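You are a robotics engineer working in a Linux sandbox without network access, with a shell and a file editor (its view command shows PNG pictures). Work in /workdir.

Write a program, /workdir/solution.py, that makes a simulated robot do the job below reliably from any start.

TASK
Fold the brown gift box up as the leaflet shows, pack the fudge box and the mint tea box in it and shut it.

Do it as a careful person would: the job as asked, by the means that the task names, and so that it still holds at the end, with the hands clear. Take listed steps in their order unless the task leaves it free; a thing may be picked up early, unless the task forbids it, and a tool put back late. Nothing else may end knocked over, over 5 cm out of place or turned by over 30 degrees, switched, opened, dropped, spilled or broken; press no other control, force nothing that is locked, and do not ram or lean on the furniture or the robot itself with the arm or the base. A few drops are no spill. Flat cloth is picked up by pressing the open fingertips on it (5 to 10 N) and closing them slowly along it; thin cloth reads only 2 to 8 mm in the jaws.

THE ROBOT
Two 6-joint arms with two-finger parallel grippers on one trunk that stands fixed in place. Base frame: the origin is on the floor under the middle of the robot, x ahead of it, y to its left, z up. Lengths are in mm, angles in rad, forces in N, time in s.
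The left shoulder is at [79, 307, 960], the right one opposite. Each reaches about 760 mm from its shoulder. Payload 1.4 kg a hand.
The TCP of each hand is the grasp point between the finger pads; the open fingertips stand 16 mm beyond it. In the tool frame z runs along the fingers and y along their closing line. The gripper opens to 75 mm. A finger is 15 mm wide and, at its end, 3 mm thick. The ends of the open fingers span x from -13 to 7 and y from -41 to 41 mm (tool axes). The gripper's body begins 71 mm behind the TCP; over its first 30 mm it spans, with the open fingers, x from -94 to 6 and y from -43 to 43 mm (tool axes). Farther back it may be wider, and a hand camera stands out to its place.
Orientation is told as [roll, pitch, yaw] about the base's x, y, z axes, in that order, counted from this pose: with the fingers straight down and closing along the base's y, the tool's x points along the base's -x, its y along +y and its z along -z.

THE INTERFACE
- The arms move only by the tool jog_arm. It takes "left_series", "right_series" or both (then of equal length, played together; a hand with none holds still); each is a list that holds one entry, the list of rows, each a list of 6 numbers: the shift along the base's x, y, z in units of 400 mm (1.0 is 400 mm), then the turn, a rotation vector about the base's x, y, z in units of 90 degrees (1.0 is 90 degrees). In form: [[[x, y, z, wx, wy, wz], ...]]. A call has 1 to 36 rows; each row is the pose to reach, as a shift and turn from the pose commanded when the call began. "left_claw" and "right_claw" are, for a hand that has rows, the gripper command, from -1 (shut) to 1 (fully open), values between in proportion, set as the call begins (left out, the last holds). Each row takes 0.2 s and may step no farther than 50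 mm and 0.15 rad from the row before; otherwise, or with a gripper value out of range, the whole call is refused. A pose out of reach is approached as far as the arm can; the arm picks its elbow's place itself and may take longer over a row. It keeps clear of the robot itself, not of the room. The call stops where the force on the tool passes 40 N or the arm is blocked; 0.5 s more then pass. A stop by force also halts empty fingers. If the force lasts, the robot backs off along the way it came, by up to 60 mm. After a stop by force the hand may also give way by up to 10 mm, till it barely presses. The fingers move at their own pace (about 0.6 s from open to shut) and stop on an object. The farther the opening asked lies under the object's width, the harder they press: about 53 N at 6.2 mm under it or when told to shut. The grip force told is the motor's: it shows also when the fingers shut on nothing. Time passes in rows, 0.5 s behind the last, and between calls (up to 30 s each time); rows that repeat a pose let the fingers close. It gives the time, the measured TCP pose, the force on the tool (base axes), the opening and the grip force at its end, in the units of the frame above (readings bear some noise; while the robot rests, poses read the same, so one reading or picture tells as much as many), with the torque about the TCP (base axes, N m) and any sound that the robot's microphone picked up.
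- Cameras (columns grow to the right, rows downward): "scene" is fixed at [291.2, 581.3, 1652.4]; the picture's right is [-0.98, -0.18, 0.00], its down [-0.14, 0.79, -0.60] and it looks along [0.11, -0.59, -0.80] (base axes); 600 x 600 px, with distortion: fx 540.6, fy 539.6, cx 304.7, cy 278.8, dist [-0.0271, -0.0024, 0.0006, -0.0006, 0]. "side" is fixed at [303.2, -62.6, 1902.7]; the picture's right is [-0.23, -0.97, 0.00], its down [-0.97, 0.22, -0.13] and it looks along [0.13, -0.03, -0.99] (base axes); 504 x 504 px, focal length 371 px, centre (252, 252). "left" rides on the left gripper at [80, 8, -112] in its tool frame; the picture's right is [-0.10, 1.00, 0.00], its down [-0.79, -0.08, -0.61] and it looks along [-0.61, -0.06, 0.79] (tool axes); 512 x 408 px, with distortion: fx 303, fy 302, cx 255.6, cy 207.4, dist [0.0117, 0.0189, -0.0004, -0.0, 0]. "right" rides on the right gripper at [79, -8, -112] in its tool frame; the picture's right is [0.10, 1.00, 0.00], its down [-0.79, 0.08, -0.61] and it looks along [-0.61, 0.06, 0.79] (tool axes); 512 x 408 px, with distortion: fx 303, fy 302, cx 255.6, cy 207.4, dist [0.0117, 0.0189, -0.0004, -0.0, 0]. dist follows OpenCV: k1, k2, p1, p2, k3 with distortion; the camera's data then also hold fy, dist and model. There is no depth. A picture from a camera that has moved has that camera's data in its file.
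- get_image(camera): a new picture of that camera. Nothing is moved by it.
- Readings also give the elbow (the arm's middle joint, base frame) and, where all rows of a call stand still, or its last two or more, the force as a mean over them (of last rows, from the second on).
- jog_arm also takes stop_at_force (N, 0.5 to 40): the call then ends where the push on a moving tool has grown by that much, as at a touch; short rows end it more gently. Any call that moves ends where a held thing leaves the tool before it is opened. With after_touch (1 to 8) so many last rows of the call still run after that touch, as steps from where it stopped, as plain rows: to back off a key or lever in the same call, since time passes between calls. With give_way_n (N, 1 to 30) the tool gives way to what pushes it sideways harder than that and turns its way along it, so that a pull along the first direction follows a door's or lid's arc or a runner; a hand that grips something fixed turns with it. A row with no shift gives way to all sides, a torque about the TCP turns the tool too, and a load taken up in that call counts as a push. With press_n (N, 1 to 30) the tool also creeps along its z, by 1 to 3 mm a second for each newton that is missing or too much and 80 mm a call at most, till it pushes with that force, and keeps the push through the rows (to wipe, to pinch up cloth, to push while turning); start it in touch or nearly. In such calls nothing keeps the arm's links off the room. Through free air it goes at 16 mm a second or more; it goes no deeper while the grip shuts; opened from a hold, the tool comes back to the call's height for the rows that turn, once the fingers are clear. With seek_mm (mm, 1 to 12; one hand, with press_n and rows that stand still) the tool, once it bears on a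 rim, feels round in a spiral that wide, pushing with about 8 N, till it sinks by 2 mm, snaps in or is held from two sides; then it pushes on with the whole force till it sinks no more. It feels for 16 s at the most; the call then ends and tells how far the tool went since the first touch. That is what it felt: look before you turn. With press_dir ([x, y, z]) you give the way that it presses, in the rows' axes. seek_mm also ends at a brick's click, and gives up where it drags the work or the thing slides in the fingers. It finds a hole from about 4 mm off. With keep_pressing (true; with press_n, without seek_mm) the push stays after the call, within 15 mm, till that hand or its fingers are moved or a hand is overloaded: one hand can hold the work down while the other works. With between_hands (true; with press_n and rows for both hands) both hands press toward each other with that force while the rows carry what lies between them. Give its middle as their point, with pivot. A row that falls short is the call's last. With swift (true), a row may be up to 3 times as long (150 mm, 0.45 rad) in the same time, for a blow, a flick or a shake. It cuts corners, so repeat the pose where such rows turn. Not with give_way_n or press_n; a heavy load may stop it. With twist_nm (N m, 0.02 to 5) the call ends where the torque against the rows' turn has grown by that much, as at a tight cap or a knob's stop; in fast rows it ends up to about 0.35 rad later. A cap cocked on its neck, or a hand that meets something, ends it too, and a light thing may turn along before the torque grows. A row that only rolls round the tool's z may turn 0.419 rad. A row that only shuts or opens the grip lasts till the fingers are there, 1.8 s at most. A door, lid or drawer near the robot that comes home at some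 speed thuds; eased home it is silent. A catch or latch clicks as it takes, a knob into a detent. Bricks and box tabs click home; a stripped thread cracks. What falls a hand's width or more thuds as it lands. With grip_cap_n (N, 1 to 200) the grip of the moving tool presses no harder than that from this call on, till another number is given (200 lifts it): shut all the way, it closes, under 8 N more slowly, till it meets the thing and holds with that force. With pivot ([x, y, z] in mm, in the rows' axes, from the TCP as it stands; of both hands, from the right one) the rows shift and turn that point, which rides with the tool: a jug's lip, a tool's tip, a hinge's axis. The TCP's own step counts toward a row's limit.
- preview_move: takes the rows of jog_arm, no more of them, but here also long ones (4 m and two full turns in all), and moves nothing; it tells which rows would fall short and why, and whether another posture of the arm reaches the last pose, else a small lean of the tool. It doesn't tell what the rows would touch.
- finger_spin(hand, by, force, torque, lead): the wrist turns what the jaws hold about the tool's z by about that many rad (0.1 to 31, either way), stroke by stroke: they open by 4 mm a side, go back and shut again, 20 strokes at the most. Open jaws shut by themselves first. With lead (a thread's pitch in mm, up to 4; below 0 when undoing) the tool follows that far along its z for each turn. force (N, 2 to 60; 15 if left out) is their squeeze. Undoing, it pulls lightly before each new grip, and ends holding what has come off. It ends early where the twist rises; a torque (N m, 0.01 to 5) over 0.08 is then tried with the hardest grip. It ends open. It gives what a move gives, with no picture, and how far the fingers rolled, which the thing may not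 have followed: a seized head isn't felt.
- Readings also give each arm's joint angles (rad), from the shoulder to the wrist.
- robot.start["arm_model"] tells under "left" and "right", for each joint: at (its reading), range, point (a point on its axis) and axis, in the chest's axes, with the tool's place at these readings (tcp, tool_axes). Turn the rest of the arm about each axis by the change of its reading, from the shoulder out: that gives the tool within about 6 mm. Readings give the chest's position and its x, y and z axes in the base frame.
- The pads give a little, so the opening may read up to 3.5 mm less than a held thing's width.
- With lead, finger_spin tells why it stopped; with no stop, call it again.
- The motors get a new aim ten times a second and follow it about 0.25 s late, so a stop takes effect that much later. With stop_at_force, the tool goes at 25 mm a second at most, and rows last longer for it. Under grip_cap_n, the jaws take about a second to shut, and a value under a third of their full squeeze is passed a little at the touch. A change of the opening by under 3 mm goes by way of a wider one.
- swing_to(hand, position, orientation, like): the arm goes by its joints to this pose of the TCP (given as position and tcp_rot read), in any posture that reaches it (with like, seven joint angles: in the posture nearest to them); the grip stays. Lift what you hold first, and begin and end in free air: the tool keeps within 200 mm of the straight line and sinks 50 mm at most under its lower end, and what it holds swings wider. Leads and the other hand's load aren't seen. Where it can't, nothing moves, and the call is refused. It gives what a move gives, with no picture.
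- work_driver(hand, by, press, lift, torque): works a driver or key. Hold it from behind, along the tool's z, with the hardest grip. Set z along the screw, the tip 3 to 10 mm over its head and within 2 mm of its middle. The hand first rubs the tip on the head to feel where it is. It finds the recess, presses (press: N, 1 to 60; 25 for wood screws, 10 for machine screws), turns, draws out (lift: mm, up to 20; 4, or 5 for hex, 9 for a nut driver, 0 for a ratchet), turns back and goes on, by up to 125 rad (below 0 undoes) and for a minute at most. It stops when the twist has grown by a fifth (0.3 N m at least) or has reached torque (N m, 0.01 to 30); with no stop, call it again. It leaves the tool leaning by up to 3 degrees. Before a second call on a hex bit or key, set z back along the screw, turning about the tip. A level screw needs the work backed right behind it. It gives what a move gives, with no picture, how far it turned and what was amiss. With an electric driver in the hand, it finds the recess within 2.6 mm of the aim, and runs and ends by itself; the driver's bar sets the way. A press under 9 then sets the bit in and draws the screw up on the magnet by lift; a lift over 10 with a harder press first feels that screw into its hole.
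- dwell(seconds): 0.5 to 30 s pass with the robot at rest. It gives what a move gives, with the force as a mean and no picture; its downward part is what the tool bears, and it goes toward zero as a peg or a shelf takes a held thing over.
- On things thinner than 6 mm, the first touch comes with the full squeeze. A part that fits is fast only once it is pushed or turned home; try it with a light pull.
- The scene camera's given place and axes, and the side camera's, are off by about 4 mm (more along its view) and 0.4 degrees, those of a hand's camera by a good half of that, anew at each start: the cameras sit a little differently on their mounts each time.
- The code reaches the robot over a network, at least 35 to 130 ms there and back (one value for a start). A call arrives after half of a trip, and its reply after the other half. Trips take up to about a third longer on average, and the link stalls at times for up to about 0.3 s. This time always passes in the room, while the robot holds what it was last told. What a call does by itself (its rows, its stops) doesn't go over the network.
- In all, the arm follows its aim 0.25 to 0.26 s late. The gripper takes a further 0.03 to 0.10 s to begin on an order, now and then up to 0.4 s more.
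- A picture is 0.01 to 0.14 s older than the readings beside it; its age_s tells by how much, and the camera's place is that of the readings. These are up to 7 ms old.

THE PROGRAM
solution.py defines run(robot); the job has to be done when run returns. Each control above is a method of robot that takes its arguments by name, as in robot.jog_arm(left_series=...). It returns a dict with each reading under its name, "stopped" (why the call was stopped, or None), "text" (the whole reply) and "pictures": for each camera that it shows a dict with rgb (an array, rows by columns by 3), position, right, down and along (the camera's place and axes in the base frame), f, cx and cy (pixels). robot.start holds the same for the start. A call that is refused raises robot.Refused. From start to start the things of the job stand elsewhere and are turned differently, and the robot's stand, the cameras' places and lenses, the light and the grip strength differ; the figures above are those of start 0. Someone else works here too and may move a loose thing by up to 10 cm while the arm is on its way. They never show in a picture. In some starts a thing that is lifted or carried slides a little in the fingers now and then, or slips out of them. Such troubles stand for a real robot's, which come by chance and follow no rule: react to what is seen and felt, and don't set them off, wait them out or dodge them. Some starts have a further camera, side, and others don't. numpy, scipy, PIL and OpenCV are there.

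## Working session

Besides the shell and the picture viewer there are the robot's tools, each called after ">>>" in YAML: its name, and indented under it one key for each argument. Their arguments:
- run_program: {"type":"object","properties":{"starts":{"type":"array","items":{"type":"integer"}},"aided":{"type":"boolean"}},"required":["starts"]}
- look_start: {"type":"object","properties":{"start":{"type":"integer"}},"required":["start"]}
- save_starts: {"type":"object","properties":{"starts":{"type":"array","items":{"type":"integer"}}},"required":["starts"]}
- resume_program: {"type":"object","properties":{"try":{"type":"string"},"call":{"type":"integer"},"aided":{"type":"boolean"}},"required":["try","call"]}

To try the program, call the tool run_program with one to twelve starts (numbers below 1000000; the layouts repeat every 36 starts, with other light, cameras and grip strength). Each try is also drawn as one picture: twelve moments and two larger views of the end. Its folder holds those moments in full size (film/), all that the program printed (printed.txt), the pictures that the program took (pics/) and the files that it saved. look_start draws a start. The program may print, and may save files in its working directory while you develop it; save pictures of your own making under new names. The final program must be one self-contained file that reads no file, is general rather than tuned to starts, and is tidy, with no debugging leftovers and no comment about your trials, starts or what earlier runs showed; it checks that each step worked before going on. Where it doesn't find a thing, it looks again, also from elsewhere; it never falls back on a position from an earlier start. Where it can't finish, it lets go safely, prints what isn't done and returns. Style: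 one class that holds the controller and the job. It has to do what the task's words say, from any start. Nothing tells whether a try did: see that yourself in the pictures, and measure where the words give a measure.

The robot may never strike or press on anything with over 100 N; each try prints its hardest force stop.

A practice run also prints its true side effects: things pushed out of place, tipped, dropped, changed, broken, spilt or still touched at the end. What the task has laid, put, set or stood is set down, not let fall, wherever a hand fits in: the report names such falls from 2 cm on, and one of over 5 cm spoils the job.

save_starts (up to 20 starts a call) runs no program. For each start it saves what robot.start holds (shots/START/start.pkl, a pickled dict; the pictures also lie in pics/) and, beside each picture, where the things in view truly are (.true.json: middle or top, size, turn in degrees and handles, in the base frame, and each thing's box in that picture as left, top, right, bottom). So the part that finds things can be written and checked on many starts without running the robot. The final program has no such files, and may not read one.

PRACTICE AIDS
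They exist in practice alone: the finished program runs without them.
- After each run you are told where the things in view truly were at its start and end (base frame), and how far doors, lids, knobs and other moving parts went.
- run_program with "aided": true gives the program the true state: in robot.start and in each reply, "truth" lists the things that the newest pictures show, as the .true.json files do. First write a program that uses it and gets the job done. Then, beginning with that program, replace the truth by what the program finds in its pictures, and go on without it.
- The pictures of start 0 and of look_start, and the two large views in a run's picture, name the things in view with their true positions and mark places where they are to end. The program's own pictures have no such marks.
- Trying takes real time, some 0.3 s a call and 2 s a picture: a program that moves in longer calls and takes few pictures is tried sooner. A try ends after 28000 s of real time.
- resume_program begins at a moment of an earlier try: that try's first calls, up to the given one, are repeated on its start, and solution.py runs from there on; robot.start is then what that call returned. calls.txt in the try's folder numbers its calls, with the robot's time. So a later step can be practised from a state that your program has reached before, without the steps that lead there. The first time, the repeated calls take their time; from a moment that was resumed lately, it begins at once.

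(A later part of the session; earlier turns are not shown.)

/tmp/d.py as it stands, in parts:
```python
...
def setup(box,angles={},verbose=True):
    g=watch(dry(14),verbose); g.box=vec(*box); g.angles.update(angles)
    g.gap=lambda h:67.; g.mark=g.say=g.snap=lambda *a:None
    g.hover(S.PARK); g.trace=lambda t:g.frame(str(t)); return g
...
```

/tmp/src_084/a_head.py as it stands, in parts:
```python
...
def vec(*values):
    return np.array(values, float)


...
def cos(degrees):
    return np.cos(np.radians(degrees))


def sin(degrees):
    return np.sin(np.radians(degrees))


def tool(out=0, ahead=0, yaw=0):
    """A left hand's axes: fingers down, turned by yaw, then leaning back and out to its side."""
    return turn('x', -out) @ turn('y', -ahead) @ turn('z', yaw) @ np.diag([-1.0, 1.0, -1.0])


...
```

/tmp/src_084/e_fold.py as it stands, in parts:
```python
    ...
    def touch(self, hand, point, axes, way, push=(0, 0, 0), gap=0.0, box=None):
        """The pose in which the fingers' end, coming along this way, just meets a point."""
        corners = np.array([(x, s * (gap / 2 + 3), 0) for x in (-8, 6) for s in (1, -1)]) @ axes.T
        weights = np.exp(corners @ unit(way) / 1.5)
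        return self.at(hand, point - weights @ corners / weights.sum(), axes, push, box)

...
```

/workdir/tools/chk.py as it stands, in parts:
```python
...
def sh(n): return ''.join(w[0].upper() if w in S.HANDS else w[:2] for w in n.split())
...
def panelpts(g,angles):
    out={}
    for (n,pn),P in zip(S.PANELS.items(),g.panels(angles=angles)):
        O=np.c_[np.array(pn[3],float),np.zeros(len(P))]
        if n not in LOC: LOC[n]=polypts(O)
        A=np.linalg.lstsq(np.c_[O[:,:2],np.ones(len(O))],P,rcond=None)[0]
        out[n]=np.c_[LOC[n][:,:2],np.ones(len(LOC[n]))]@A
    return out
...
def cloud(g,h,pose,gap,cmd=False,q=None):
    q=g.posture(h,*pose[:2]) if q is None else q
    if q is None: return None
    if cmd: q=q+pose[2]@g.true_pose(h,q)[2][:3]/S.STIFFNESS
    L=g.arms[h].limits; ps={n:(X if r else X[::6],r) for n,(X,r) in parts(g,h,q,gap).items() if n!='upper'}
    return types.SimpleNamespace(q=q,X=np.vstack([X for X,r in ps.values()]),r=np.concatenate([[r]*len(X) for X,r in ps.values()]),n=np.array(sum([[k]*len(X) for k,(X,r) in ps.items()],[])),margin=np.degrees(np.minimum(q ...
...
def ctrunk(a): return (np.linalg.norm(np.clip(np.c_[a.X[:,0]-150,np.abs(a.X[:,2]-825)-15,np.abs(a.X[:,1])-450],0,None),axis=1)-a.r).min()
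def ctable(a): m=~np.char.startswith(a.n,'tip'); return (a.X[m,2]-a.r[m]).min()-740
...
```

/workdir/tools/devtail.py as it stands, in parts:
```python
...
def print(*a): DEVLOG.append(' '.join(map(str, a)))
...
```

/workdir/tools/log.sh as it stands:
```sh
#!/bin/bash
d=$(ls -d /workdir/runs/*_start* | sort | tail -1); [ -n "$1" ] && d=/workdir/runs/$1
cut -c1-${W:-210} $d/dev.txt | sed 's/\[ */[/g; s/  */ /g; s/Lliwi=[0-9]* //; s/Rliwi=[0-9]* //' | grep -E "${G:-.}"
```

```bash
cd /workdir && W=170 /tmp/f.sh 084_start65 5 end | head -70; cat /tmp/f.sh; cat /tmp/r2.py
```

```text
== 5 call 206 t=290 bawa=80 frwa=85 box[418, -2, 742]0/0
 lift the right side f[509, 422, 750]-180/0 m[304, -405, 750]85/0
#211 EST 0.59 [417.3 2.5 0.1] d[-0.8 4.5 0.1] | bawa=80 frwa=85 box[418, -2, 742]0/0
#217 EST 0.54 [418.2 1.9 0.3] d[0.8 -0.6 0.2] | bawa=80 frwa=85 box[418, -2, 742]0/0
#219 pinched L[-36 343 189] e[1 2 -1] a0 F[-3 -1 0] g75.2 R[-6 207 4] e[-6 0 2] a2 F[-1 1 25] g68.0 | bawa=80 frwa=85 box[417, -4, 742]0/0
#220 rocked L[-36 343 189] e[1 2 -1] a1 F[-2 -1 -1] g75.2 R[-5 193 30] e[-5 1 2] a2 F[-2 2 26] g62.8 | bawa=80 frwa=85 box[417, -4, 742]0/0
== 6 call 221 t=311 bawa=80 frwa=85 box[418, -6, 742]0/0
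 fold in the left ears f[509, 422, 750]-180/0 m[304, -405, 750]85/0
#226 EST 0.56 [417.2 -1.8 0.3] d[-0.9 -3.7 0. ] | bawa=80 frwa=85 box[418, -6, 742]0/0
#230 held L[-33 349 189] e[2 2 -1] a0 F[0 -2 -1] g75.2 R[-61 47 35] e[4 2 0] a1 F[2 0 11] g2.3 | bawa=79 frwa=89 box[421, -6, 741]0/0
#232 half L[21 115 18] e[-6 -3 -5] a2 F[2 0 -1] g0.1 | bawa=85 frwa=89 box[421, -6, 741]0/0
#233 far L[44 58 26] e[7 1 3] a1 F[-1 2 1] g0.1 | bawa=69 frwa=89 box[421, -6, 741]0/0
#235 left L[33 176 96] e[3 2 2] a1 F[-1 -1 -1] g0.1 | bawa=69 frwa=89 box[421, -6, 741]0/0
#237 half L[-25 122 17] e[-1 3 -2] a1 F[-2 2 0] g0.1 | bawa=69 frwa=89 box[421, -6, 741]0/0
#238 far L[-45 65 21] e[-3 -1 0] a1 F[-1 1 0] g0.1 | bawa=69 frwa=89 box[421, -6, 741]0/0
#240 left L[-22 175 91] e[6 -1 2] a2 F[-1 0 -1] g0.1 | bawa=69 frwa=89 box[421, -6, 741]0/0
#248 EST 0.72 [420.1 -1.8 -0.2] d[5.1 -1.8 -0.2] | bawa=69 frwa=86 box[421, -6, 741]0/0
#248 SHOWS left back ear 0.92 true 83.1
#248 SHOWS left front ear 0.05 true 95.3
== 7 call 248 t=369 bawa=69 frwa=86 box[421, -6, 741]0/0
 fold in the right ears f[509, 422, 750]-180/0 m[304, -405, 750]85/0
#253 EST 0.73 [420.2 -2. -0.3] d[0.1 -0.2 -0. ] | bawa=69 frwa=86 box[421, -6, 741]0/0
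#257 held L[-62 44 34] e[3 -1 -1] a1 F[2 -1 9] g2.2 R[-35 346 187] e[0 -1 -3] a0 F[-1 -1 -1] g44.5 | bawa=69 frwa=90 box[420, -4, 742]0/0
#259 half R[18 114 21] e[-9 -3 -2] a2 F[2 0 -1] g0.0 | bawa=59 frwa=90 box[420, 1, 741]3/0
#260 far R[47 58 30] e[9 0 7] a2 F[0 0 1] g0.0 | bawa=59 frwa=90 box[420, 1, 741]3/0
#262 left R[36 177 96] e[6 2 3] a2 F[0 0 -2] g0.0 | bawa=59 frwa=90 box[420, 1, 741]3/0
#264 half R[-24 122 16] e[-1 2 -3] a1 F[-3 0 1] g0.0 | bawa=59 frwa=90 box[420, 1, 741]2/0
#265 far R[-45 67 18] e[-4 2 -2] a1 F[0 1 0] g0.0 | bawa=59 frwa=90 box[420, 0, 741]2/0
#267 left R[-21 176 92] e[6 0 3] a1 F[-1 0 -2] g0.0 | bawa=59 frwa=90 box[419, 0, 742]2/0
#275 EST 0.53 [417.8 3.9 1.5] d[2.8 3.9 1.5] | bawa=59 frwa=86 box[419, 0, 741]2/0
#275 SHOWS right back ear -0.69 true -4.9
#275 SHOWS right front ear 0.35 true 95.1
#275 FAIL confirm<fold_ears L[-23 340 190] e[6 -2 1] a2 F[-2 1 -1] g44.8 R[-41 346 187] e[6 -2 -3] a1 F[-3 0 -1] g0.0 | bawa=59 frwa=86 box[419, 0, 741]2/0
Trouble in the step "fold in the right ears": not folded: right back ear.
#281 EST 0.55 [418. 3.7 1.5] d[0.2 -0.2 0. ] | bawa=59 frwa=86 box[419, 0, 741]2/0
#285 held L[-64 44 35] e[1 -1 0] a1 F[1 -3 6] g2.2 R[-36 341 187] e[-1 0 -3] a1 F[1 0 -1] g75.2 | bawa=61 frwa=90 box[419, 0, 741]1/0
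#287 half R[17 113 19] e[-10 -4 -4] a2 F[1 0 -1] g0.0 | bawa=57 frwa=90 box[419, 3, 741]2/0
#288 far R[48 58 32] e[10 0 9] a2 F[-1 0 1] g0.0 | bawa=57 frwa=90 box[419, 2, 741]2/0
#290 left R[36 176 93] e[6 2 0] a1 F[0 -1 -1] g0.0 | bawa=57 frwa=90 box[419, 2, 741]2/0
#298 EST 0.52 [417.8 6.4 1.3] d[2.8 6.4 1.3] | bawa=57 frwa=86 box[419, 2, 741]1/0
#298 SHOWS right back ear -0.69 true -4.8
#298 SHOWS right front ear 0.33 true 95.0
#298 FAIL confirm<fold_ears L[-30 340 187] e[0 0 -3] a1 F[-3 -1 -1] g44.6 R[-46 351 192] e[0 0 2] a1 F[3 0 0] g0.0 | bawa=57 frwa=86 box[419, 2, 741]1/0
Trouble in the step "fold in the right ears": not folded: right back ear.
#304 EST 0.55 [417.7 6.3 1.3] d[-0. -0.1 -0. ] | bawa=57 frwa=86 box[419, 2, 741]1/0
#308 held L[-63 47 36] e[2 2 1] a1 F[-1 1 10] g1.8 R[-37 339 189] e[-2 0 -1] a0 F[1 0 0] g74.7 | bawa=59 frwa=90 box[420, 0, 741]1/0
#310 half R[17 115 21] e[-10 -3 -2] a2 F[2 0 -1] g0.0 | bawa=55 frwa=90 box[421, 1, 741]2/0
#311 far R[46 57 31] e[9 0 8] a2 F[-1 2 2] g0.0 | bawa=55 frwa=90 box[421, 1, 742]2/0
#313 left R[39 176 96] e[9 1 3] a2 F[0 -1 0] g0.0 | bawa=55 frwa=90 box[421, 1, 741]2/0
#321 EST 0.54 [419.6 4.3 1.3] d[4.6 4.3 1.3] | bawa=56 frwa=86 box[420, 0, 741]1/0
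#321 SHOWS right back ear -0.79 true -4.8
#321 SHOWS right front ear 0.31 true 95.1
#321 FAIL confirm<fold_ears L[-32 341 186] e[0 -1 -4] a0 F[-3 -1 0] g44.8 R[-47 345 193] e[0 -3 3] a2 F[2 -1 0] g0.0 | bawa=56 frwa=86 box[420, 0, 741]1/0
Trouble in the step "fold in the right ears": not folded: right back ear.
#327 EST 0.56 [419.5 3.8 1.3] d[-0.1 -0.5 -0. ] | bawa=56 frwa=86 box[420, 0, 741]1/0
#331 held L[-62 44 35] e[3 -1 0] a1 F[2 -1 7] g2.3 R[-35 341 191] e[0 0 1] a0 F[0 0 -1] g74.8 | bawa=57 frwa=90 box[421, -1, 741]1/0
#333 half R[17 114 23] e[-10 -3 0] a2 F[3 0 -2] g0.3 | bawa=54 frwa=90 box[420, 1, 741]2/0
#334 far R[48 58 30] e[10 0 8] a2 F[-1 1 1] g0.3 | bawa=54 frwa=90 box[420, 1, 741]2/0
#336 left R[37 175 94] e[7 1 0] a1 F[0 0 -1] g0.3 | bawa=54 frwa=90 box[420, 1, 741]2/0
#344 EST 0.54 [419.2 4.5 1.3] d[4.2 4.5 1.3] | bawa=54 frwa=86 box[420, 0, 741]1/0
#344 SHOWS right back ear -0.74 true -4.8
#344 SHOWS right front ear 0.33 true 95.1
#344 FAIL confirm<fold_ears L[-30 340 187] e[1 -2 -3] a1 F[-2 0 -1] g45.0 R[-47 346 192] e[1 -2 2] a2 F[3 0 1] g0.3 | bawa=54 frwa=86 box[420, 0, 741]1/0
Trouble in the step "fold in the right ears": not folded: right back ear.
#350 EST 0.55 [419.3 4.4 1.3] d[0. -0.1 -0. ] | bawa=54 frwa=86 box[420, 0, 741]1/0
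#354 held L[-64 45 33] e[1 0 -2] a1 F[2 0 9] g2.0 R[-37 340 189] e[-2 0 -1] a1 F[-1 -1 0] g74.3 | bawa=56 frwa=90 box[419, 0, 741]1/0
#356 half R[17 112 22] e[-10 -5 -1] a2 F[1 1 -2] g0.0 | bawa=53 frwa=90 box[419, 2, 741]2/0
#357 far R[47 57 33] e[10 0 11] a3 F[0 0 2] g0.0 | bawa=53 frwa=90 box[419, 2, 741]2/0
#359 left R[37 177 96] e[7 3 3] a2 F[-1 -2 -2] g0.0 | bawa=53 frwa=90 box[419, 2, 741]2/0
#367 EST 0.52 [417.9 5.6 1.5] d[2.9 5.6 1.5] | bawa=53 frwa=86 box[419, 1, 741]2/0
#!/bin/bash
# f.sh RUN FROM TO : a step's log without the finished hinges
W=400 /workdir/tools/log.sh $1 | sed -n "/^== $2 /,/^== $3 /p" | sed -E 's/[LR](baea|frea|inwa|ouwa|wato)=[0-9-]+ //g' | cut -c1-${W:-200}
import sys; sys.path.insert(0,'/workdir/tools')
from chk import *
L=loadlog(sys.argv[1]); g=revive(L['end']); 
for n,name,kw,rep,st in L['log']:
    if st is not None and n<int(sys.argv[2]): last=st
g.box=revive(last).box
print(g.box)
for n,name,kw,rep,st in L['log']:
    if int(sys.argv[2])<=n<=int(sys.argv[3]) and name!='get_image':
        g.reading=rep; T={t['name'].replace('brown gift box ',''):t for t in rep.get('truth') or []}; b=T.get('brown gift box')
        print(n,len(kw.get('left_series',[[]])[0]),*[f"{h[0]} {g.place_of(h).round()} F{np.array(rep[h+'_ft_force']).round()}" for h in S.HANDS], b and (b['centre'],b['yaw']+90,b['tilt']), [round(T[k]['now']) for k in ('lid','tuck flap','right lid wing','back wall') if k in T])
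```

```bash
cd /workdir && cat /tmp/d.py; cat tools/dev.py | head -80; ls runs 2>/dev/null | tail -12; ls
```

```text
import sys; sys.path.insert(0,'/workdir/tools')
from chk import *
def setup(box,angles={},verbose=True):
    g=watch(dry(14),verbose); g.box=vec(*box); g.angles.update(angles)
    g.gap=lambda h:67.; g.mark=g.say=g.snap=lambda *a:None
    g.hover(S.PARK); g.trace=lambda t:g.frame(str(t)); return g
def go(g,name):
    exec(open(f'/workdir/exp/{name}.py').read(),S.__dict__)
    try: S.experiment(g)
    except Exception as e: import traceback; print(traceback.format_exc()[-500:])
    print('frames',len(FRAMES),'secs',g.robot.rows*.2)
if __name__=='__main__':
    g=setup((353,30,23),{'front wall':20,'back wall':14}); go(g,sys.argv[1])
"""offline helpers: load the class from src, fake robots"""
import sys,glob,pickle,types,numpy as np,cv2
sys.path.insert(0,'/workdir/tools')
from common import truth,boxpose,start
np.set_printoptions(suppress=True,precision=1,linewidth=200)
def source(): return ''.join(open(f).read() for f in sorted(glob.glob('/workdir/src/[a-y]_*.py')))
S=types.ModuleType('sol'); exec(compile(source(),'sol','exec'),S.__dict__)
class Still:
    Refused=KeyError
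    def __init__(s,st): s.start=st
    def get_image(s,camera): return {'pictures':{camera:s.start['pictures'][camera]}}
def sheet(ims,cols,w=None,path='/workdir/v/a.png'):
    w=w or ims[0].shape[1]; h=int(w*ims[0].shape[0]/ims[0].shape[1])
    ims=[cv2.resize(i if i.ndim==3 else cv2.cvtColor(i,cv2.COLOR_GRAY2BGR),(w,h),interpolation=cv2.INTER_AREA) for i in ims]
    while len(ims)%cols: ims.append(ims[0]*0)
    cv2.imwrite(path,np.vstack([np.hstack(ims[i:i+cols]) for i in range(0,len(ims),cols)]))
def cardim(v,rgb):
    im=rgb[...,::-1].astype(float)*.6; im[...,2]+=np.clip(v.card,0,1)*90; im[...,0]+=np.clip(-v.card,0,1)*90; im[~v.clear]+=(0,60,0)
    return im.clip(0,255).astype(np.uint8)
class Dry:
    Refused=KeyError
    """a robot that goes exactly where the program aims"""
    def __init__(s,st): s.start=st; s.job=None; s.rows=0
    def jog_arm(s,**kw):
        g=s.job; r=dict(g.reading); r['stopped']=None; r['text']=''; s.rows+=len(kw['left_series'][0])+2.5
        for h in S.HANDS:
            q=np.zeros(7); q[S.JOINTS]=g.arms[h].aim+g.arms[h].lag; r[h+'_joint angles']=q
            if h+'_claw' in kw: r[h+'_finger_gap']=(kw[h+'_claw']+1)*37.5
        return r
    def dwell(s,seconds): s.rows+=seconds*5; return s.job.reading
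def dry(s=0):
    r=Dry(start(s)); g=S.GiftBoxPacker(r); r.job=g; return g
def rundir(p): return sorted(glob.glob(f'/workdir/runs/{p}*'))[0]
def loadlog(p):
    d=rundir(p); L=pickle.load(open(d+'/log.pkl','rb'))
    fs=sorted((f for f in glob.glob(d+'/pics/*.png') if '/000_' not in f),key=lambda f:int(f.split('/')[-1].split('_')[0]))
    ent=[e for e in L['log'] if e[1]=='get_image']; fs=fs[len(fs)-len(ent):]
    for e,f in zip(ent,fs):
        assert e[2]['camera'] in f.split('/')[-1]; e[3]['file']=f
    return L
def withrgb(e):
    rep=dict(e[3]); n=e[2]['camera']; rep['pictures']={n:dict(rep['pictures'][n],rgb=cv2.imread(rep['file'])[...,::-1].copy())}; return rep
class Replay:
    def __init__(s,p):
        s.L=loadlog(p); s.i=0; s.start=start(int(rundir(p).split('start')[-1].split('_')[0])); s.rgb={}
    def __getattr__(s,name):
        def call(**kw):
            e=s.L['log'][s.i]; s.i+=1; assert e[1]==name,(e[1],name)
            if name!='get_image': return e[3]
            rep=withrgb(e); s.rgb[kw['camera']]=rep['pictures'][kw['camera']]['rgb']; return rep
        return call
def revive(state,rep=None):
    g=S.GiftBoxPacker.__new__(S.GiftBoxPacker); g.__dict__.update(pickle.loads(state))
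    if rep: g.robot=types.SimpleNamespace(get_image=lambda camera:rep)
    return g
def viewof(e):
    rep=withrgb(e); g=revive(e[4],rep); v=g.look(e[2]['camera']); v.rgb=rep['pictures'][v.name]['rgb']; v.n=e[0]; return g,v
def overlay(g,v,polys,im=None,col=(255,255,0)):
    im=v.rgb[...,::-1].copy() if im is None else im
    for P in polys:
        q,d=g.project(v,P)
        if d.min()>10: cv2.polylines(im,[np.round(q*8).astype(np.int32)],True,col,1,cv2.LINE_AA,3)
    return im
083_start28
083_start4
084_start44
084_start57
084_start61
084_start62
084_start65
084_start66
084_start67
084_start69
084_start70
084_start71
exp
pics
runs
shots
solution.py
src
start0
tools
v
```

```bash
cd /workdir && python3 /tmp/r2.py 084_start65 226 262; cat src/c_eye.py | sed -n 1,330p
```

```text
[418.2   1.9   0.3]
227 11 l [-35. 347. 189.] F[-0. -0. -0.] r [-70.  80.  78.] F[ 2. -1.  1.] ([418.0, -6.0, 742.0], 0.0, 0) [0, 0, 0, 80]
228 4 l [-35. 347. 189.] F[-1. -1.  0.] r [-71.  50.  33.] F[-2. -1.  0.] ([418.0, -6.0, 742.0], 0.0, 0) [0, 0, 80]
229 4 l [-35. 347. 189.] F[ 1. -1. -0.] r [-66.  47.  35.] F[ 1.  0. -0.] ([421.0, -6.0, 742.0], 0.0, 0) [0, 0, 79]
230 4 l [-35. 347. 189.] F[-0. -2. -1.] r [-67.  48.  33.] F[ 2. -0. 11.] ([421.0, -6.0, 741.0], 0.0, 0) [0, 0, 79]
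231 20 l [ 92. 166.  49.] F[1. 2. 1.] r [-67.  49.  33.] F[ 1. -1. 12.] ([421.0, -6.0, 742.0], 0.0, 0) [79]
232 15 l [ 18. 111.  20.] F[ 2.  0. -1.] r [-67.  49.  33.] F[ 0. -1. 11.] ([421.0, -6.0, 741.0], 0.0, 0) [85]
233 9 l [41. 54. 27.] F[-1.  2.  1.] r [-69.  48.  33.] F[ 2.  0. 11.] ([421.0, -6.0, 741.0], 0.0, 0) [0, 69]
234 0 l [41. 54. 27.] F[-1.  2.  1.] r [-69.  48.  33.] F[ 2. -1. 10.] ([421.0, -6.0, 741.0], 0.0, 0) [0, 69]
235 12 l [ 30. 174.  96.] F[-1. -1. -1.] r [-68.  48.  33.] F[ 2. -0. 10.] ([421.0, -6.0, 741.0], 0.0, 0) [69]
236 21 l [-119.  172.   42.] F[0. 0. 0.] r [-68.  49.  33.] F[-0. -1. 10.] ([421.0, -6.0, 741.0], 0.0, 0) [69]
237 15 l [-28. 119.  17.] F[-2.  2. -0.] r [-68.  48.  33.] F[ 0. -0. 10.] ([421.0, -6.0, 741.0], 0.0, 0) [69]
238 9 l [-51.  61.  21.] F[-1.  1.  0.] r [-67.  49.  33.] F[-2. -2. 10.] ([421.0, -6.0, 741.0], 0.0, 0) [69]
239 0 l [-51.  60.  22.] F[-1.  0.  0.] r [-67.  49.  33.] F[-1. -2. 10.] ([421.0, -6.0, 741.0], 0.0, 0) [69]
240 13 l [-24. 172.  92.] F[-1. -0. -1.] r [-68.  49.  32.] F[ 1. -1. 10.] ([421.0, -6.0, 741.0], 0.0, 0) [69]
241 3 l [-30. 173.  91.] F[-0. -0. -1.] r [-67.  47.  35.] F[-1. -1.  0.] ([421.0, -6.0, 741.0], 0.0, 0) [69]
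242 2 l [-29. 173.  91.] F[ 0.  0. -2.] r [-69.  47.  35.] F[ 0.  0. -1.] ([421.0, -6.0, 741.0], 0.0, 0) [69]
243 4 l [-29. 173.  91.] F[-1. -1. -1.] r [-61.  87. 104.] F[-0.  1. -1.] ([421.0, -6.0, 741.0], 0.0, 0) []
244 9 l [-31. 340. 188.] F[-2. -1.  0.] r [-36. 345. 186.] F[-2.  1. -1.] ([421.0, -6.0, 741.0], 0.0, 0) [0]
249 3 l [-37. 337. 188.] F[1. 0. 0.] r [-41. 347. 187.] F[ 0.  1. -1.] ([421.0, -6.0, 741.0], 0.0, 0) [0]
254 11 l [-73.  75.  76.] F[0. 0. 1.] r [-40. 348. 187.] F[-0.  1. -1.] ([421.0, -6.0, 741.0], 0.0, 0) [0, 69]
255 4 l [-67.  44.  31.] F[-2.  2. -1.] r [-40. 348. 187.] F[-0.  0. -0.] ([421.0, -6.0, 741.0], 0.0, 0) [0, 69]
256 4 l [-61.  39.  34.] F[ 0. -1.  0.] r [-40. 348. 187.] F[-1. -0. -2.] ([424.0, -6.0, 742.0], 0.0, 0) [0, 69]
257 4 l [-68.  43.  32.] F[ 2. -1.  9.] r [-40. 348. 187.] F[-1.  1. -1.] ([420.0, -4.0, 742.0], 0.0, 0) [0, 69]
258 21 l [-69.  43.  31.] F[ 1. -1.  9.] r [ 88. 171.  45.] F[ 1. -0.  0.] ([420.0, -4.0, 741.0], 0.0, 0) [0, 69]
259 15 l [-70.  44.  32.] F[ 2. -0.  9.] r [ 14. 114.  22.] F[ 2.  0. -1.] ([420.0, 1.0, 741.0], 3.0, 0) [0, 59]
260 9 l [-72.  44.  32.] F[2. 0. 9.] r [44. 58. 31.] F[-0. -0.  1.] ([420.0, 1.0, 741.0], 3.0, 0) [0, 59]
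261 0 l [-72.  44.  32.] F[ 0.  0. 10.] r [44. 57. 31.] F[-1. -1.  1.] ([420.0, 1.0, 741.0], 3.0, 0) [0, 59]
262 12 l [-70.  45.  32.] F[ 1. -0. 10.] r [ 32. 178.  96.] F[ 0.  0. -2.] ([420.0, 1.0, 741.0], 3.0, 0) [0, 59]
    # ------------------------------------------------------------------ the cameras

    def look(self, name):
        """A new picture with its camera's true place, and what its colours say about each pixel."""
        picture = self.robot.get_image(camera=name)['pictures'][name]
        axes = Rotation.from_matrix(np.c_[picture['right'], picture['down'], picture['along']]).as_matrix()
        view = SimpleNamespace(
            name=name, position=np.array(picture['position']), axes=axes, centre=vec(picture['cx'], picture['cy']),
            focal=vec(picture['f'], picture.get('fy', picture['f'])), lens=picture.get('dist', np.zeros(5)))
        if name in HANDS:
            view.joints = self.joints(name)
            tip, axes = self.chain(name, self.motors(name))[:2]
            view.tip, view.tool, _ = self.true_pose(name)
            view.position = view.tip + view.tool @ (axes.T @ (view.position - tip) + self.arms[name].camera_shift)
            view.axes = view.tool @ axes.T @ view.axes
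        else:
            view.tip = view.position
            view = self.shifted(view, self.fixed[name])
        red, green, blue = np.log(cv2.GaussianBlur(picture['rgb'].astype(np.float32), (0, 0), 0.7) + 4).transpose(2, 0, 1)
        warm, light, tint = red - blue, (red + green + blue) / 3, green - red
        view.clear = self.clear_of_arms(view, light.shape)
        if name not in self.tones:
            seen = view.clear & self.draw(view, [self.rectangle(300, 750, -450, 450)], light.shape)
            seen &= light > np.percentile(light[seen], 35) if seen.any() else False
            grey = seen & (warm < np.percentile(warm[seen], 15) + 0.15) if seen.any() else view.clear
            self.tones[name] = [np.median(layer[grey]) for layer in (warm, light, tint)]
        warm, view.light, view.tint = (layer - tone for layer, tone in zip((warm, light, tint), self.tones[name]))
        colour, brown = np.clip(view.light + 2.4, 0, 1), np.clip(warm, 0, 1.1)
        view.items = dict(zip(ITEMS, ((-2 * view.tint - brown) * colour > 0.16, (view.tint + 0.3 * brown) * colour > 0.12)))
        view.warm = warm + 0.55 * np.clip(view.light, -0.9, 0)
        lit = view.clear & (view.light > -1.15)
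        view.card = np.clip((view.warm - 0.22) / 0.14, -1, 1) * lit
        return view

    @staticmethod
    def shifted(view, change):
        """The view after its hand, or a fixed camera, has shifted and turned a little."""
        view, spin = copy(view), expm(change[3:])
        view.position = view.tip + change[:3] + spin @ (view.position - view.tip)
        view.axes = spin @ view.axes
        return view

    @staticmethod
    def project(view, points):
        """Pixels of points, and their depths."""
        seen = (points - view.position) @ view.axes
        depth = seen[..., 2]
        flat = seen[..., :2] / np.maximum(depth, 5)[..., None]
        square = np.minimum((flat ** 2).sum(-1, keepdims=True), 1.5)
        flat = flat * (1 + square * (view.lens[0] + square * view.lens[1]))
        return flat * view.focal + view.centre, depth

    @staticmethod
    def rectangle(x0, x1, y0, y1):
        return np.array([(x0, y0, TABLE), (x1, y0, TABLE), (x1, y1, TABLE), (x0, y1, TABLE)], float)

    def draw(self, view, polygons, shape=None):
        """The pixels that these polygons cover."""
        mask = np.zeros(view.card.shape if shape is None else shape, np.uint8)
        for polygon in polygons:
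            if np.linalg.norm(polygon[2] - polygon[0]) > 400:
                polygon = np.linspace(polygon, np.roll(polygon, -1, 0), 20, False, axis=1).reshape(-1, 3)
            pixels, depth = self.project(view, polygon)
            if (depth > 10).sum() > 2:
                cv2.fillPoly(mask, [np.round(pixels[depth > 10] * 8).astype(np.int32)], 1, shift=3)
        return mask > 0

    def cover(self, view, solid, mask=None):
        """Marks the pixels that a convex solid covers."""
        mask = np.zeros(view.card.shape, np.uint8) if mask is None else mask
        pixels, depth = self.project(view, solid)
        if (depth > 10).sum() > 2:
            cv2.fillConvexPoly(mask, cv2.convexHull(np.round(pixels[depth > 10] * 8).astype(np.int32)), 1, shift=3)
        return mask > 0

    def clear_of_arms(self, view, shape):
        """The pixels that the robot's trunk, arms and fingers leave free."""
        mask = np.zeros(shape, np.uint8)
        self.cover(view, np.array([(x, y, z) for x in (-120, 25, 152) for y in range(-450, 451, 60) for z in TRUNK]), mask)
        for hand in HANDS:
            tip, axes, _ = self.true_pose(hand)
            _, _, axis, point = self.chain(hand, self.joints(hand))
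            solids = [np.r_[FINGER * (1, 0, 1), FINGER][[0, 1, 2, k, 6, 7, 8, 9, k + 7, 13]] * (1, s, 1)
                      + (0, s * self.gap(hand) / 2, 0) for s in (1, -1) for k in (2, 3, 4, 5)]
            solids.append(np.array([(x, y, z) for x in (-94, 6) for y in (-46, 46) for z in (-85, -115)]))
            for solid in solids:
                self.cover(view, tip + solid @ axes.T, mask)
            if hand == view.name:
                continue
            wrist, camera = tip + axes @ vec(-44, 0, -125), tip + axes @ vec(80, 0, -128)
            elbow = point[2] + 55 * unit(np.cross(point[3] - point[2], axis[2]) * np.sign(axis[2] @ np.cross(
                point[2] - point[1], point[3] - point[2])))
            for start, end, radius in ((point[0], point[1], 60), (point[1], point[2], 48), (point[2], elbow, 52),
                                       (elbow, point[3], 42), (point[3], wrist, 42), (wrist, camera, 12),
                                       (camera, camera, 26), (point[4], point[4] + 40 * SIDE[hand] * axis[4], 42)):
                for pixel, depth in zip(*self.project(view, np.linspace(start, end, 10))):
                    if depth > radius:
                        cv2.circle(mask, tuple(map(int, pixel)), int(view.focal[0] * radius / depth), 1, -1)
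        return cv2.dilate(mask, np.ones((11, 11) if view.name in HANDS else (5, 5))) == 0

    def from_above(self, view, layer, height=0.0):
        """A picture's layer as a map of the plane at this height over the table."""
        pixels, depth = self.project(view, np.dstack([MAP_X, MAP_Y, np.full_like(MAP_X, TABLE + height)]))
        pixels = np.where(depth[..., None] > 20, pixels, -9).astype(np.float32)
        return cv2.remap(layer.astype(np.float32), pixels[..., 0], pixels[..., 1], cv2.INTER_LINEAR)

    @staticmethod
    def search(evidence, outlines, margin, yaws):
        """The x, y and yaw at which a shape, with a margin of something else round it, fits a map best."""
        half = int(max(np.abs(outline).max() for outline in outlines) * 1.1 / CELL) + margin + 2
        best = -np.inf, None
        for yaw in yaws:
            inside = np.zeros((2 * half + 1,) * 2, np.uint8)
            for outline in outlines:
                cells = (outline[:, :2] @ turn('z', yaw)[:2, :2].T)[:, ::-1] / CELL + half
                cv2.fillPoly(inside, [np.round(cells * 8).astype(np.int32)], 1, shift=3)
            around = cv2.dilate(inside, np.ones((2 * margin + 1,) * 2)) - inside
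            kernel = (inside / inside.sum() - around / max(around.sum(), 1)).astype(np.float32) / 2
            score = cv2.filter2D(evidence.astype(np.float32), -1, kernel, borderType=cv2.BORDER_CONSTANT)
            cell = np.unravel_index(score.argmax(), score.shape)
            if score[cell] > best[0]:
                best = score[cell], vec(MAP_X[cell], MAP_Y[cell], yaw)
        return best

    @staticmethod
    def climb(score, x, steps, rounds=4):
        """Pattern search for the best score, with steps that halve."""
        best = score(x)
        for steps in (np.diag(steps) / 2 ** k for k in range(rounds)):
            for _ in range(12):
                before = best
                for step in np.r_[steps, -steps]:
                    value = score(x + step)
                    if value > best:
                        best, x = value, x + step
                if best == before:
                    break
        return x

    def find_edges(self, view, polygons, reach):
        """Points along the polygons' outline, and how far off the edge of card lies from each."""
        corners = np.vstack(polygons)
        offsets = np.cumsum([0] + [len(polygon) for polygon in polygons])
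        following = np.concatenate([np.roll(np.arange(a, b), -1) for a, b in zip(offsets, offsets[1:])])
        counts = (np.linalg.norm(corners[following] - corners, axis=1) // 6).astype(int)
        first = np.repeat(np.arange(len(corners)), counts)
        share = np.concatenate([(np.arange(n) + 0.5) / n for n in counts if n])[:, None]
        blend = np.zeros((len(first), len(corners)))
        np.put_along_axis(blend, np.c_[first, following[first]], np.c_[1 - share, share], 1)
        pixels, depth = self.project(view, blend @ corners)
        along = self.project(view, blend @ corners + 0.01 * (corners[following] - corners)[first])[0] - pixels
        normal = along[:, ::-1] * (1, -1) / (np.linalg.norm(along, axis=1, keepdims=True) + 1e-9)

        def sample(layer, distances, outside=0.0):
            spots = pixels[:, None] + normal[:, None] * np.asarray(distances)[:, None]
            return map_coordinates(layer.astype(np.float32), [spots[..., 1], spots[..., 0]], order=1, cval=outside)

        covered = self.draw(view, polygons)
        normal *= np.sign(sample(covered, [-2.5]) - sample(covered, [2.5]))
        keep = (depth > 40) & (sample(covered, [2.5, 5]).max(1) < 0.1) & (sample(view.clear, [-4, 0, 4]).min(1) > 0.9)
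        blend, pixels, normal = blend[keep], pixels[keep], normal[keep]
        distances = np.arange(-reach - 3, reach + 3.1, 0.5)
        card, warm, light, clear = (sample(layer, distances) for layer in (view.card, view.warm, view.light, view.clear))
        inner, outer = slice(4, -8), slice(8, -4)
        score = (np.minimum(warm[:, inner], 0.5) - np.maximum(warm[:, outer], 0)) * 3
        score += np.clip(light[:, inner] - light[:, outer], 0, 0.6) * 1.5
        score *= (card[:, :-12] > 0.2) & (card[:, 12:] < 0.1) & (clear[:, :-12] > 0.9) & (clear[:, 12:] > 0.9)
        distances = distances[6:-6]
        peak = score.max(1, keepdims=True, initial=0)
        weight = np.clip(score - 0.6 * peak, 0, None) * (np.abs(distances - distances[score.argmax(1)][:, None]) < 2)
        offset = (weight * distances).sum(1) / (weight.sum(1) + 1e-9)
        return blend, normal, (pixels * normal).sum(1) + offset, peak[:, 0] > 0.35

    def match(self, scene, x, spread, reaches, slack=None):
        """Fits x so that each outline in scene(x), a list of (view, polygons), lies on the edges seen.

        Gives x, what the pictures tell about it (inverse covariance) and the share of the outline found.
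        """
        count = len(x)
        slack = [1e-3] * len(scene(x)) if slack is None else slack
        prior = np.diag(np.r_[spread, np.repeat(slack, 2)] ** -2.0)
        start, change = x, np.zeros(len(prior))
        for reach in reaches:
            edges = [self.find_edges(view, polygons, reach) for view, polygons in scene(x)]
            found = np.concatenate([edge[3] for edge in edges])

            def misses(x):
                return np.concatenate([(self.project(view, blend @ np.vstack(polygons))[0] * normal).sum(1) - target
                                       for (view, polygons), (blend, normal, target, _) in zip(scene(x), edges)])

            miss = misses(x)
            slope = np.zeros((len(miss), len(prior)))
            slope[:, :count] = np.array([(misses(x + step) - miss) / step.sum() for step in np.diag(spread) / 100]).T
            rows = np.cumsum([0] + [len(edge[3]) for edge in edges])
            for i, edge in enumerate(edges):
                slope[rows[i]:rows[i + 1], count + 2 * i:count + 2 * i + 2] = edge[1]
            miss = miss - slope[:, :count] @ change[:count]
            for i in range(6):
                weight = 0.3 * found / (1 + ((miss + slope @ change) / max(reach / (2 + i), 0.7)) ** 2)
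                told = slope.T @ (slope * weight[:, None])
                change = -np.linalg.solve(told + prior, slope.T @ (weight * miss))
            x = start + change[:count]
        hits = found & (np.abs(miss + slope @ change) < 1.5)
        return x, told[:count, :count], hits.sum() / (len(hits) + 15)

    # ------------------------------------------------------------------ the things on the table

    def panels(self, box=None, angles=None, level=1.5):
        """The outlines of the box's panels in the base frame; level is the depth within the card."""
        x, y, yaw = self.box if box is None else box
        angles = {**self.angles, **(angles or {})}
        frames, outlines = {None: (turn('z', yaw), vec(x, y, TABLE + 1.5))}, []
        for name, (parent, point, axis, outline) in PANELS.items():
            rotation, shift = frames[parent]
            fold, point = expm(vec(*axis, 0) * np.radians(angles[name])), vec(*point, 0)
            frames[name] = rotation, shift = rotation @ fold, shift + rotation @ (point - fold @ point)
            outlines.append(np.c_[outline, np.full(len(outline), level - 1.5)] @ rotation.T + shift)
        return outlines

    def find_blank(self, views):
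        """Finds the flat blank and gives how sure that is."""
        weights = [0.4 if view.name in HANDS else 1.0 for view in views]
        maps = [weight * self.from_above(view, view.card * (view.warm < 0.66)) for weight, view in zip(weights, views)]
        evidence = sum(maps) / np.maximum(sum(np.abs(layer) for layer in maps), 0.4)
        flat = [np.array(panel[3], float) for panel in PANELS.values()]
        score, box = self.search(evidence, flat, 4, np.arange(-180, 180, 5))
        self.box, _, _ = self.match(lambda box: [(view, self.panels(box, level=3)) for view in views], box,
                                    vec(20, 20, 5), (8, 5, 3, 3), [30 if view.name in HANDS else 3 for view in views])
        return score

    def align_fixed(self, views):
        """Sets each fixed camera so that it sees the flat blank where it is taken to be."""
        flat = self.panels(level=3)
        for view in views:
            change, _, support = self.match(lambda x: [(self.shifted(view, x), flat)], np.zeros(6),
                                            vec(5, 5, 5, 0.008, 0.008, 0.008), (8, 5, 3, 3))
            if support > 0.3:
                self.fixed[view.name] = self.fixed[view.name] + change

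    def learn_errors(self, view, sightings):
        """Learns from a hand's picture of the flat blank how its readings are off. Gives whether it fitted."""
        arm, flat = self.arms[view.name], self.panels(level=3)
        _, _, jacobian, effect = self.error_model(view.name, view.joints)
        play = jacobian @ jacobian.T * np.radians(0.2) ** 2 + np.diag(vec(0.5, 0.5, 0.5, 0.002, 0.002, 0.002) ** 2)
        doubt = effect @ arm.doubt @ effect.T + play
        spread, change = np.sqrt(np.diag(doubt)), np.zeros(6)
        if spread[3:].max() > 0.015:
            def overlap(x):
                inside = self.draw(self.shifted(view, x), flat)
                return 2 * view.card[inside].sum() - view.card[cv2.dilate(np.uint8(inside), np.ones((21, 21))) > 0].sum()

            change = self.climb(overlap, change, spread, 3)
        change, told, support = self.match(lambda x: [(self.shifted(view, x), flat)], change, 2 * spread, (14, 8, 5, 3, 3))
        if support < 0.6:
            return False
        sightings.append((effect, effect @ arm.errors + change, np.linalg.solve(np.eye(6) + told @ play, told)))
        trust = np.ones(len(sightings))
        for _ in range(8):
            arm.doubt = np.linalg.inv(np.diag(HIDDEN ** -2.0) + sum(
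                share * effect.T @ weight @ effect for share, (effect, _, weight) in zip(trust, sightings)))
            arm.errors = arm.doubt @ sum(
                share * effect.T @ weight @ seen for share, (effect, seen, weight) in zip(trust, sightings))
            trust = [1 / (1 + (seen - effect @ arm.errors) @ weight @ (seen - effect @ arm.errors) / 15)
                     for effect, seen, weight in sightings]
        return trust[-1] > 0.3

    def learn_fingertips(self, hand, views):
        """Finds where the camera sits against the open fingertips, from their corners in its pictures."""
        view, arm = views[-1], self.arms[hand]
        light = np.percentile([other.light for other in views], 70, axis=0).astype(np.float32)
        corners = np.array([(APEX[0], s * (self.gap(hand) / 2 + APEX[1]), 0) for s in (1, -1)]) @ view.tool.T + view.tip
        seen = []
        for x, y in self.project(view, corners)[0].astype(int):
            window = cv2.resize(np.exp(light[y - 22:y + 22, x - 22:x + 22]), None, fx=4, fy=4, interpolation=cv2.INTER_CUBIC)
            dark = window < (np.median(window[:30]) + np.percentile(window[-30:], 10)) / 2
            labels = cv2.connectedComponents(np.uint8(dark))[1]
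            rows, columns = np.nonzero(labels == np.bincount(labels[-1], labels[-1] > 0).argmax())
            top = rows < rows.min() + 8
            seen.append(vec(columns[top].mean(), rows[top].mean()) / 4 + (x - 22.375, y - 22.375))

        def miss(shift):
            return (self.project(view, corners - view.tool @ shift)[0] - seen).ravel()

        slope = np.array([miss(step) - miss(np.zeros(3)) for step in np.eye(3)]).T
        shift = -np.linalg.solve(slope.T @ slope + 0.1 * np.eye(3), slope.T @ miss(np.zeros(3)))
        if np.abs(shift).max() < 7 and np.abs(miss(shift)).max() < 2.5:
            arm.camera_shift = arm.camera_shift + shift
            arm.errors[15:18] -= shift

    def map_room(self, views):
        """Finds the table's edges, and the left front corner and the turn of the leaflet that stands on it."""
        seen = [self.from_above(view, view.clear) > 0.99 for view in views]
        grey = sum(self.from_above(view, (view.card < -0.3) * 2.0 - 1) * mask for view, mask in zip(views, seen))
        grey = np.clip(grey / np.maximum(sum(seen), 1), -0.6, 0.6) - 0.05
        grey[self.footprint(self.panels(), 10)] = 0.5

        def best_run(profile):
            total = np.r_[0, np.cumsum(profile)]
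            return np.unravel_index(np.triu(total[None] - total[:, None]).argmax(), (len(total),) * 2)

        front, back = best_run(grey[:, np.abs(MAP_Y[0]) < 350].sum(1))
        right, left = best_run(grey[front:front + int(350 / CELL)].sum(0))
        self.table = MAP_X[front, 0], MAP_X[back - 1, 0], MAP_Y[0, right], MAP_Y[0, left - 1]

        rises, counts = np.zeros_like(MAP_X), np.zeros_like(MAP_X)
        for view in views:
            paper = self.from_above(view, view.light + 0.5 * view.warm)
            usable = self.from_above(view, view.clear & (view.card < 0.7)) > 0.99
            usable = usable[:-3] & usable[3:]
            rises[1:-2] += (np.clip(paper[3:] - paper[:-3], 0, 0.35) - 0.12) * usable
            counts[1:-2] += usable
        rises = np.where(MAP_X > self.table[0] + 250, rises / (counts + 0.5), -0.1)
        rises[self.footprint(self.panels(), 0)] = -0.1
        strip = np.array([(-4, LEAFLET[0] / 2), (4, LEAFLET[0] / 2), (4, -LEAFLET[0] / 2), (-4, -LEAFLET[0] / 2)])
        _, (x, y, yaw) = self.search(rises, [strip], 0, np.arange(-35, 35, 1.5))
        self.leaflet = vec(x - sin(yaw) * LEAFLET[0] / 2, y + cos(yaw) * LEAFLET[0] / 2, yaw)

    @staticmethod
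    def footprint(polygons, margin):
        """The map's cells under these polygons or within the margin of them."""
        mask = np.zeros(MAP_X.shape, np.uint8)
        for polygon in polygons:
            cells = (polygon[:, 1::-1] - (MAP_Y[0, 0], MAP_X[0, 0])) / CELL
            cv2.fillPoly(mask, [np.round(cells * 8).astype(np.int32)], 1, shift=3)
        return cv2.distanceTransform(1 - mask, cv2.DIST_L2, 3) * CELL <= margin

    def leaflet_faces(self):
        """The leaflet's foot and its leaning board."""
        width, depth, height = LEAFLET
        foot = np.array([(0, 0, 0), (depth, 0, 0), (depth, -width, 0), (0, -width, 0)])
```

```bash
cd /workdir && cat > /tmp/e1.py <<'EOF'
import sys; sys.path.insert(0,'/tmp')
from d import *
g=setup((415,0,0),{'front wall':88,'back wall':70,'left inner wall':20,'right inner wall':20})
hinge=vec(65,100,24)
def pose(angle,leans,offset=(0,0,0),hand='right'):
    axes=tool(*(np.interp(angle,(0,90,150),row) for row in leans)); way=vec(-cos(angle),-sin(angle),0)
    return g.touch(hand,hinge+44*vec(-sin(angle),cos(angle),0)-1.5*way+offset,axes,way)
leans=((45,45,45),(30,33,35),(20,20,34))
def trial(offs,leans=leans):
    print(offs,leans)
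    P=[pose(-50,leans,o) for o in offs]
    for wall in (55,62,69,78,86):
        pp={k:cKDTree(x) for k,x in panelpts(g,{'back wall':wall}).items()}; out=[]
        for a,b in zip(P,P[1:]):
            best=(99,'')
            for t in np.linspace(0,1,6):
                c=cloud(g,'right',(a[0]+t*(b[0]-a[0]),a[1],a[2]),0)
                for k,T in pp.items():
                    d=T.query(c.X)[0]-c.r-1.5
                    if d.min()<best[0]: best=(d.min(),sh(k)+'/'+c.n[d.argmin()])
            out.append(f'{best[0]:.0f} {best[1]}')
        print('  ',wall,out,'margin %.0f table %.0f trunk %.0f'%(c.margin,ctable(c),ctrunk(c)))
trial([(0,70,90),(0,45,25),(0,0,0)])
trial([(20,70,90),(20,45,10),(20,10,0),(0,0,0)])
trial([(25,70,70),(25,45,5),(25,10,0),(0,0,0)])
trial([(30,70,70),(30,45,5),(30,5,0),(0,0,0)])
EOF
python3 /tmp/e1.py
```

```text
call 1 hover<setup : joint 7 r4
[(0, 70, 90), (0, 45, 25), (0, 0, 0)] ((45, 45, 45), (30, 33, 35), (20, 20, 34))
   55 ['12 Rbaea/tip-', '-1 Rbaea/tip+'] margin 54 table 30 trunk 222
   62 ['13 Rbaea/tip-', '-1 Rbaea/f+'] margin 54 table 30 trunk 222
   69 ['15 Rbaea/tip-', '-1 Rbaea/f-'] margin 54 table 30 trunk 222
   78 ['20 Rbaea/tip-', '-1 Rbaea/f-'] margin 54 table 30 trunk 222
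   86 ['26 Rbaea/tip-', '0 Rbaea/f-'] margin 54 table 30 trunk 222
[(20, 70, 90), (20, 45, 10), (20, 10, 0), (0, 0, 0)] ((45, 45, 45), (30, 33, 35), (20, 20, 34))
   55 ['22 Rbaea/tip+', '2 Rbaea/f-', '-1 Rbaea/f-'] margin 54 table 30 trunk 222
   62 ['26 Rbaea/f+', '5 Rbaea/f-', '-1 Rbaea/f+'] margin 54 table 30 trunk 222
   69 ['30 Rbaea/f+', '9 Rbaea/f-', '-1 Rbaea/f+'] margin 54 table 30 trunk 222
   78 ['35 Rinwa/body', '14 Rbaea/f-', '-1 Rbaea/f-'] margin 54 table 30 trunk 222
   86 ['35 Rinwa/body', '19 Rbaea/f-', '0 Rbaea/f-'] margin 54 table 30 trunk 222
[(25, 70, 70), (25, 45, 5), (25, 10, 0), (0, 0, 0)] ((45, 45, 45), (30, 33, 35), (20, 20, 34))
   55 ['26 Rbaea/f+', '5 Rbaea/f-', '-1 Rbaea/f-'] margin 54 table 30 trunk 222
   62 ['29 Rbaea/f+', '9 Rbaea/f-', '-1 Rbaea/f-'] margin 54 table 30 trunk 222
   69 ['31 Rinwa/body', '13 Rbaea/f-', '-1 Rbaea/f-'] margin 54 table 30 trunk 222
   78 ['31 Rinwa/body', '15 Rliwi/body', '-1 Rbaea/f-'] margin 54 table 30 trunk 222
   86 ['31 Rinwa/body', '23 Rliwi/body', '0 Rbaea/f-'] margin 54 table 30 trunk 222
[(30, 70, 70), (30, 45, 5), (30, 5, 0), (0, 0, 0)] ((45, 45, 45), (30, 33, 35), (20, 20, 34))
   55 ['30 Rbaea/f+', '8 Rbaea/f-', '-1 Rbaea/f-'] margin 54 table 30 trunk 222
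   62 ['33 Rinwa/body', '10 Rbaea/f-', '-1 Rbaea/f+'] margin 54 table 30 trunk 222
   69 ['33 Rinwa/body', '14 Rbaea/f-', '-1 Rbaea/f-'] margin 54 table 30 trunk 222
   78 ['33 Rinwa/body', '12 Rliwi/body', '-1 Rbaea/f-'] margin 54 table 30 trunk 222
   86 ['33 Rinwa/body', '23 Rliwi/body', '0 Rbaea/f-'] margin 54 table 30 trunk 222
```

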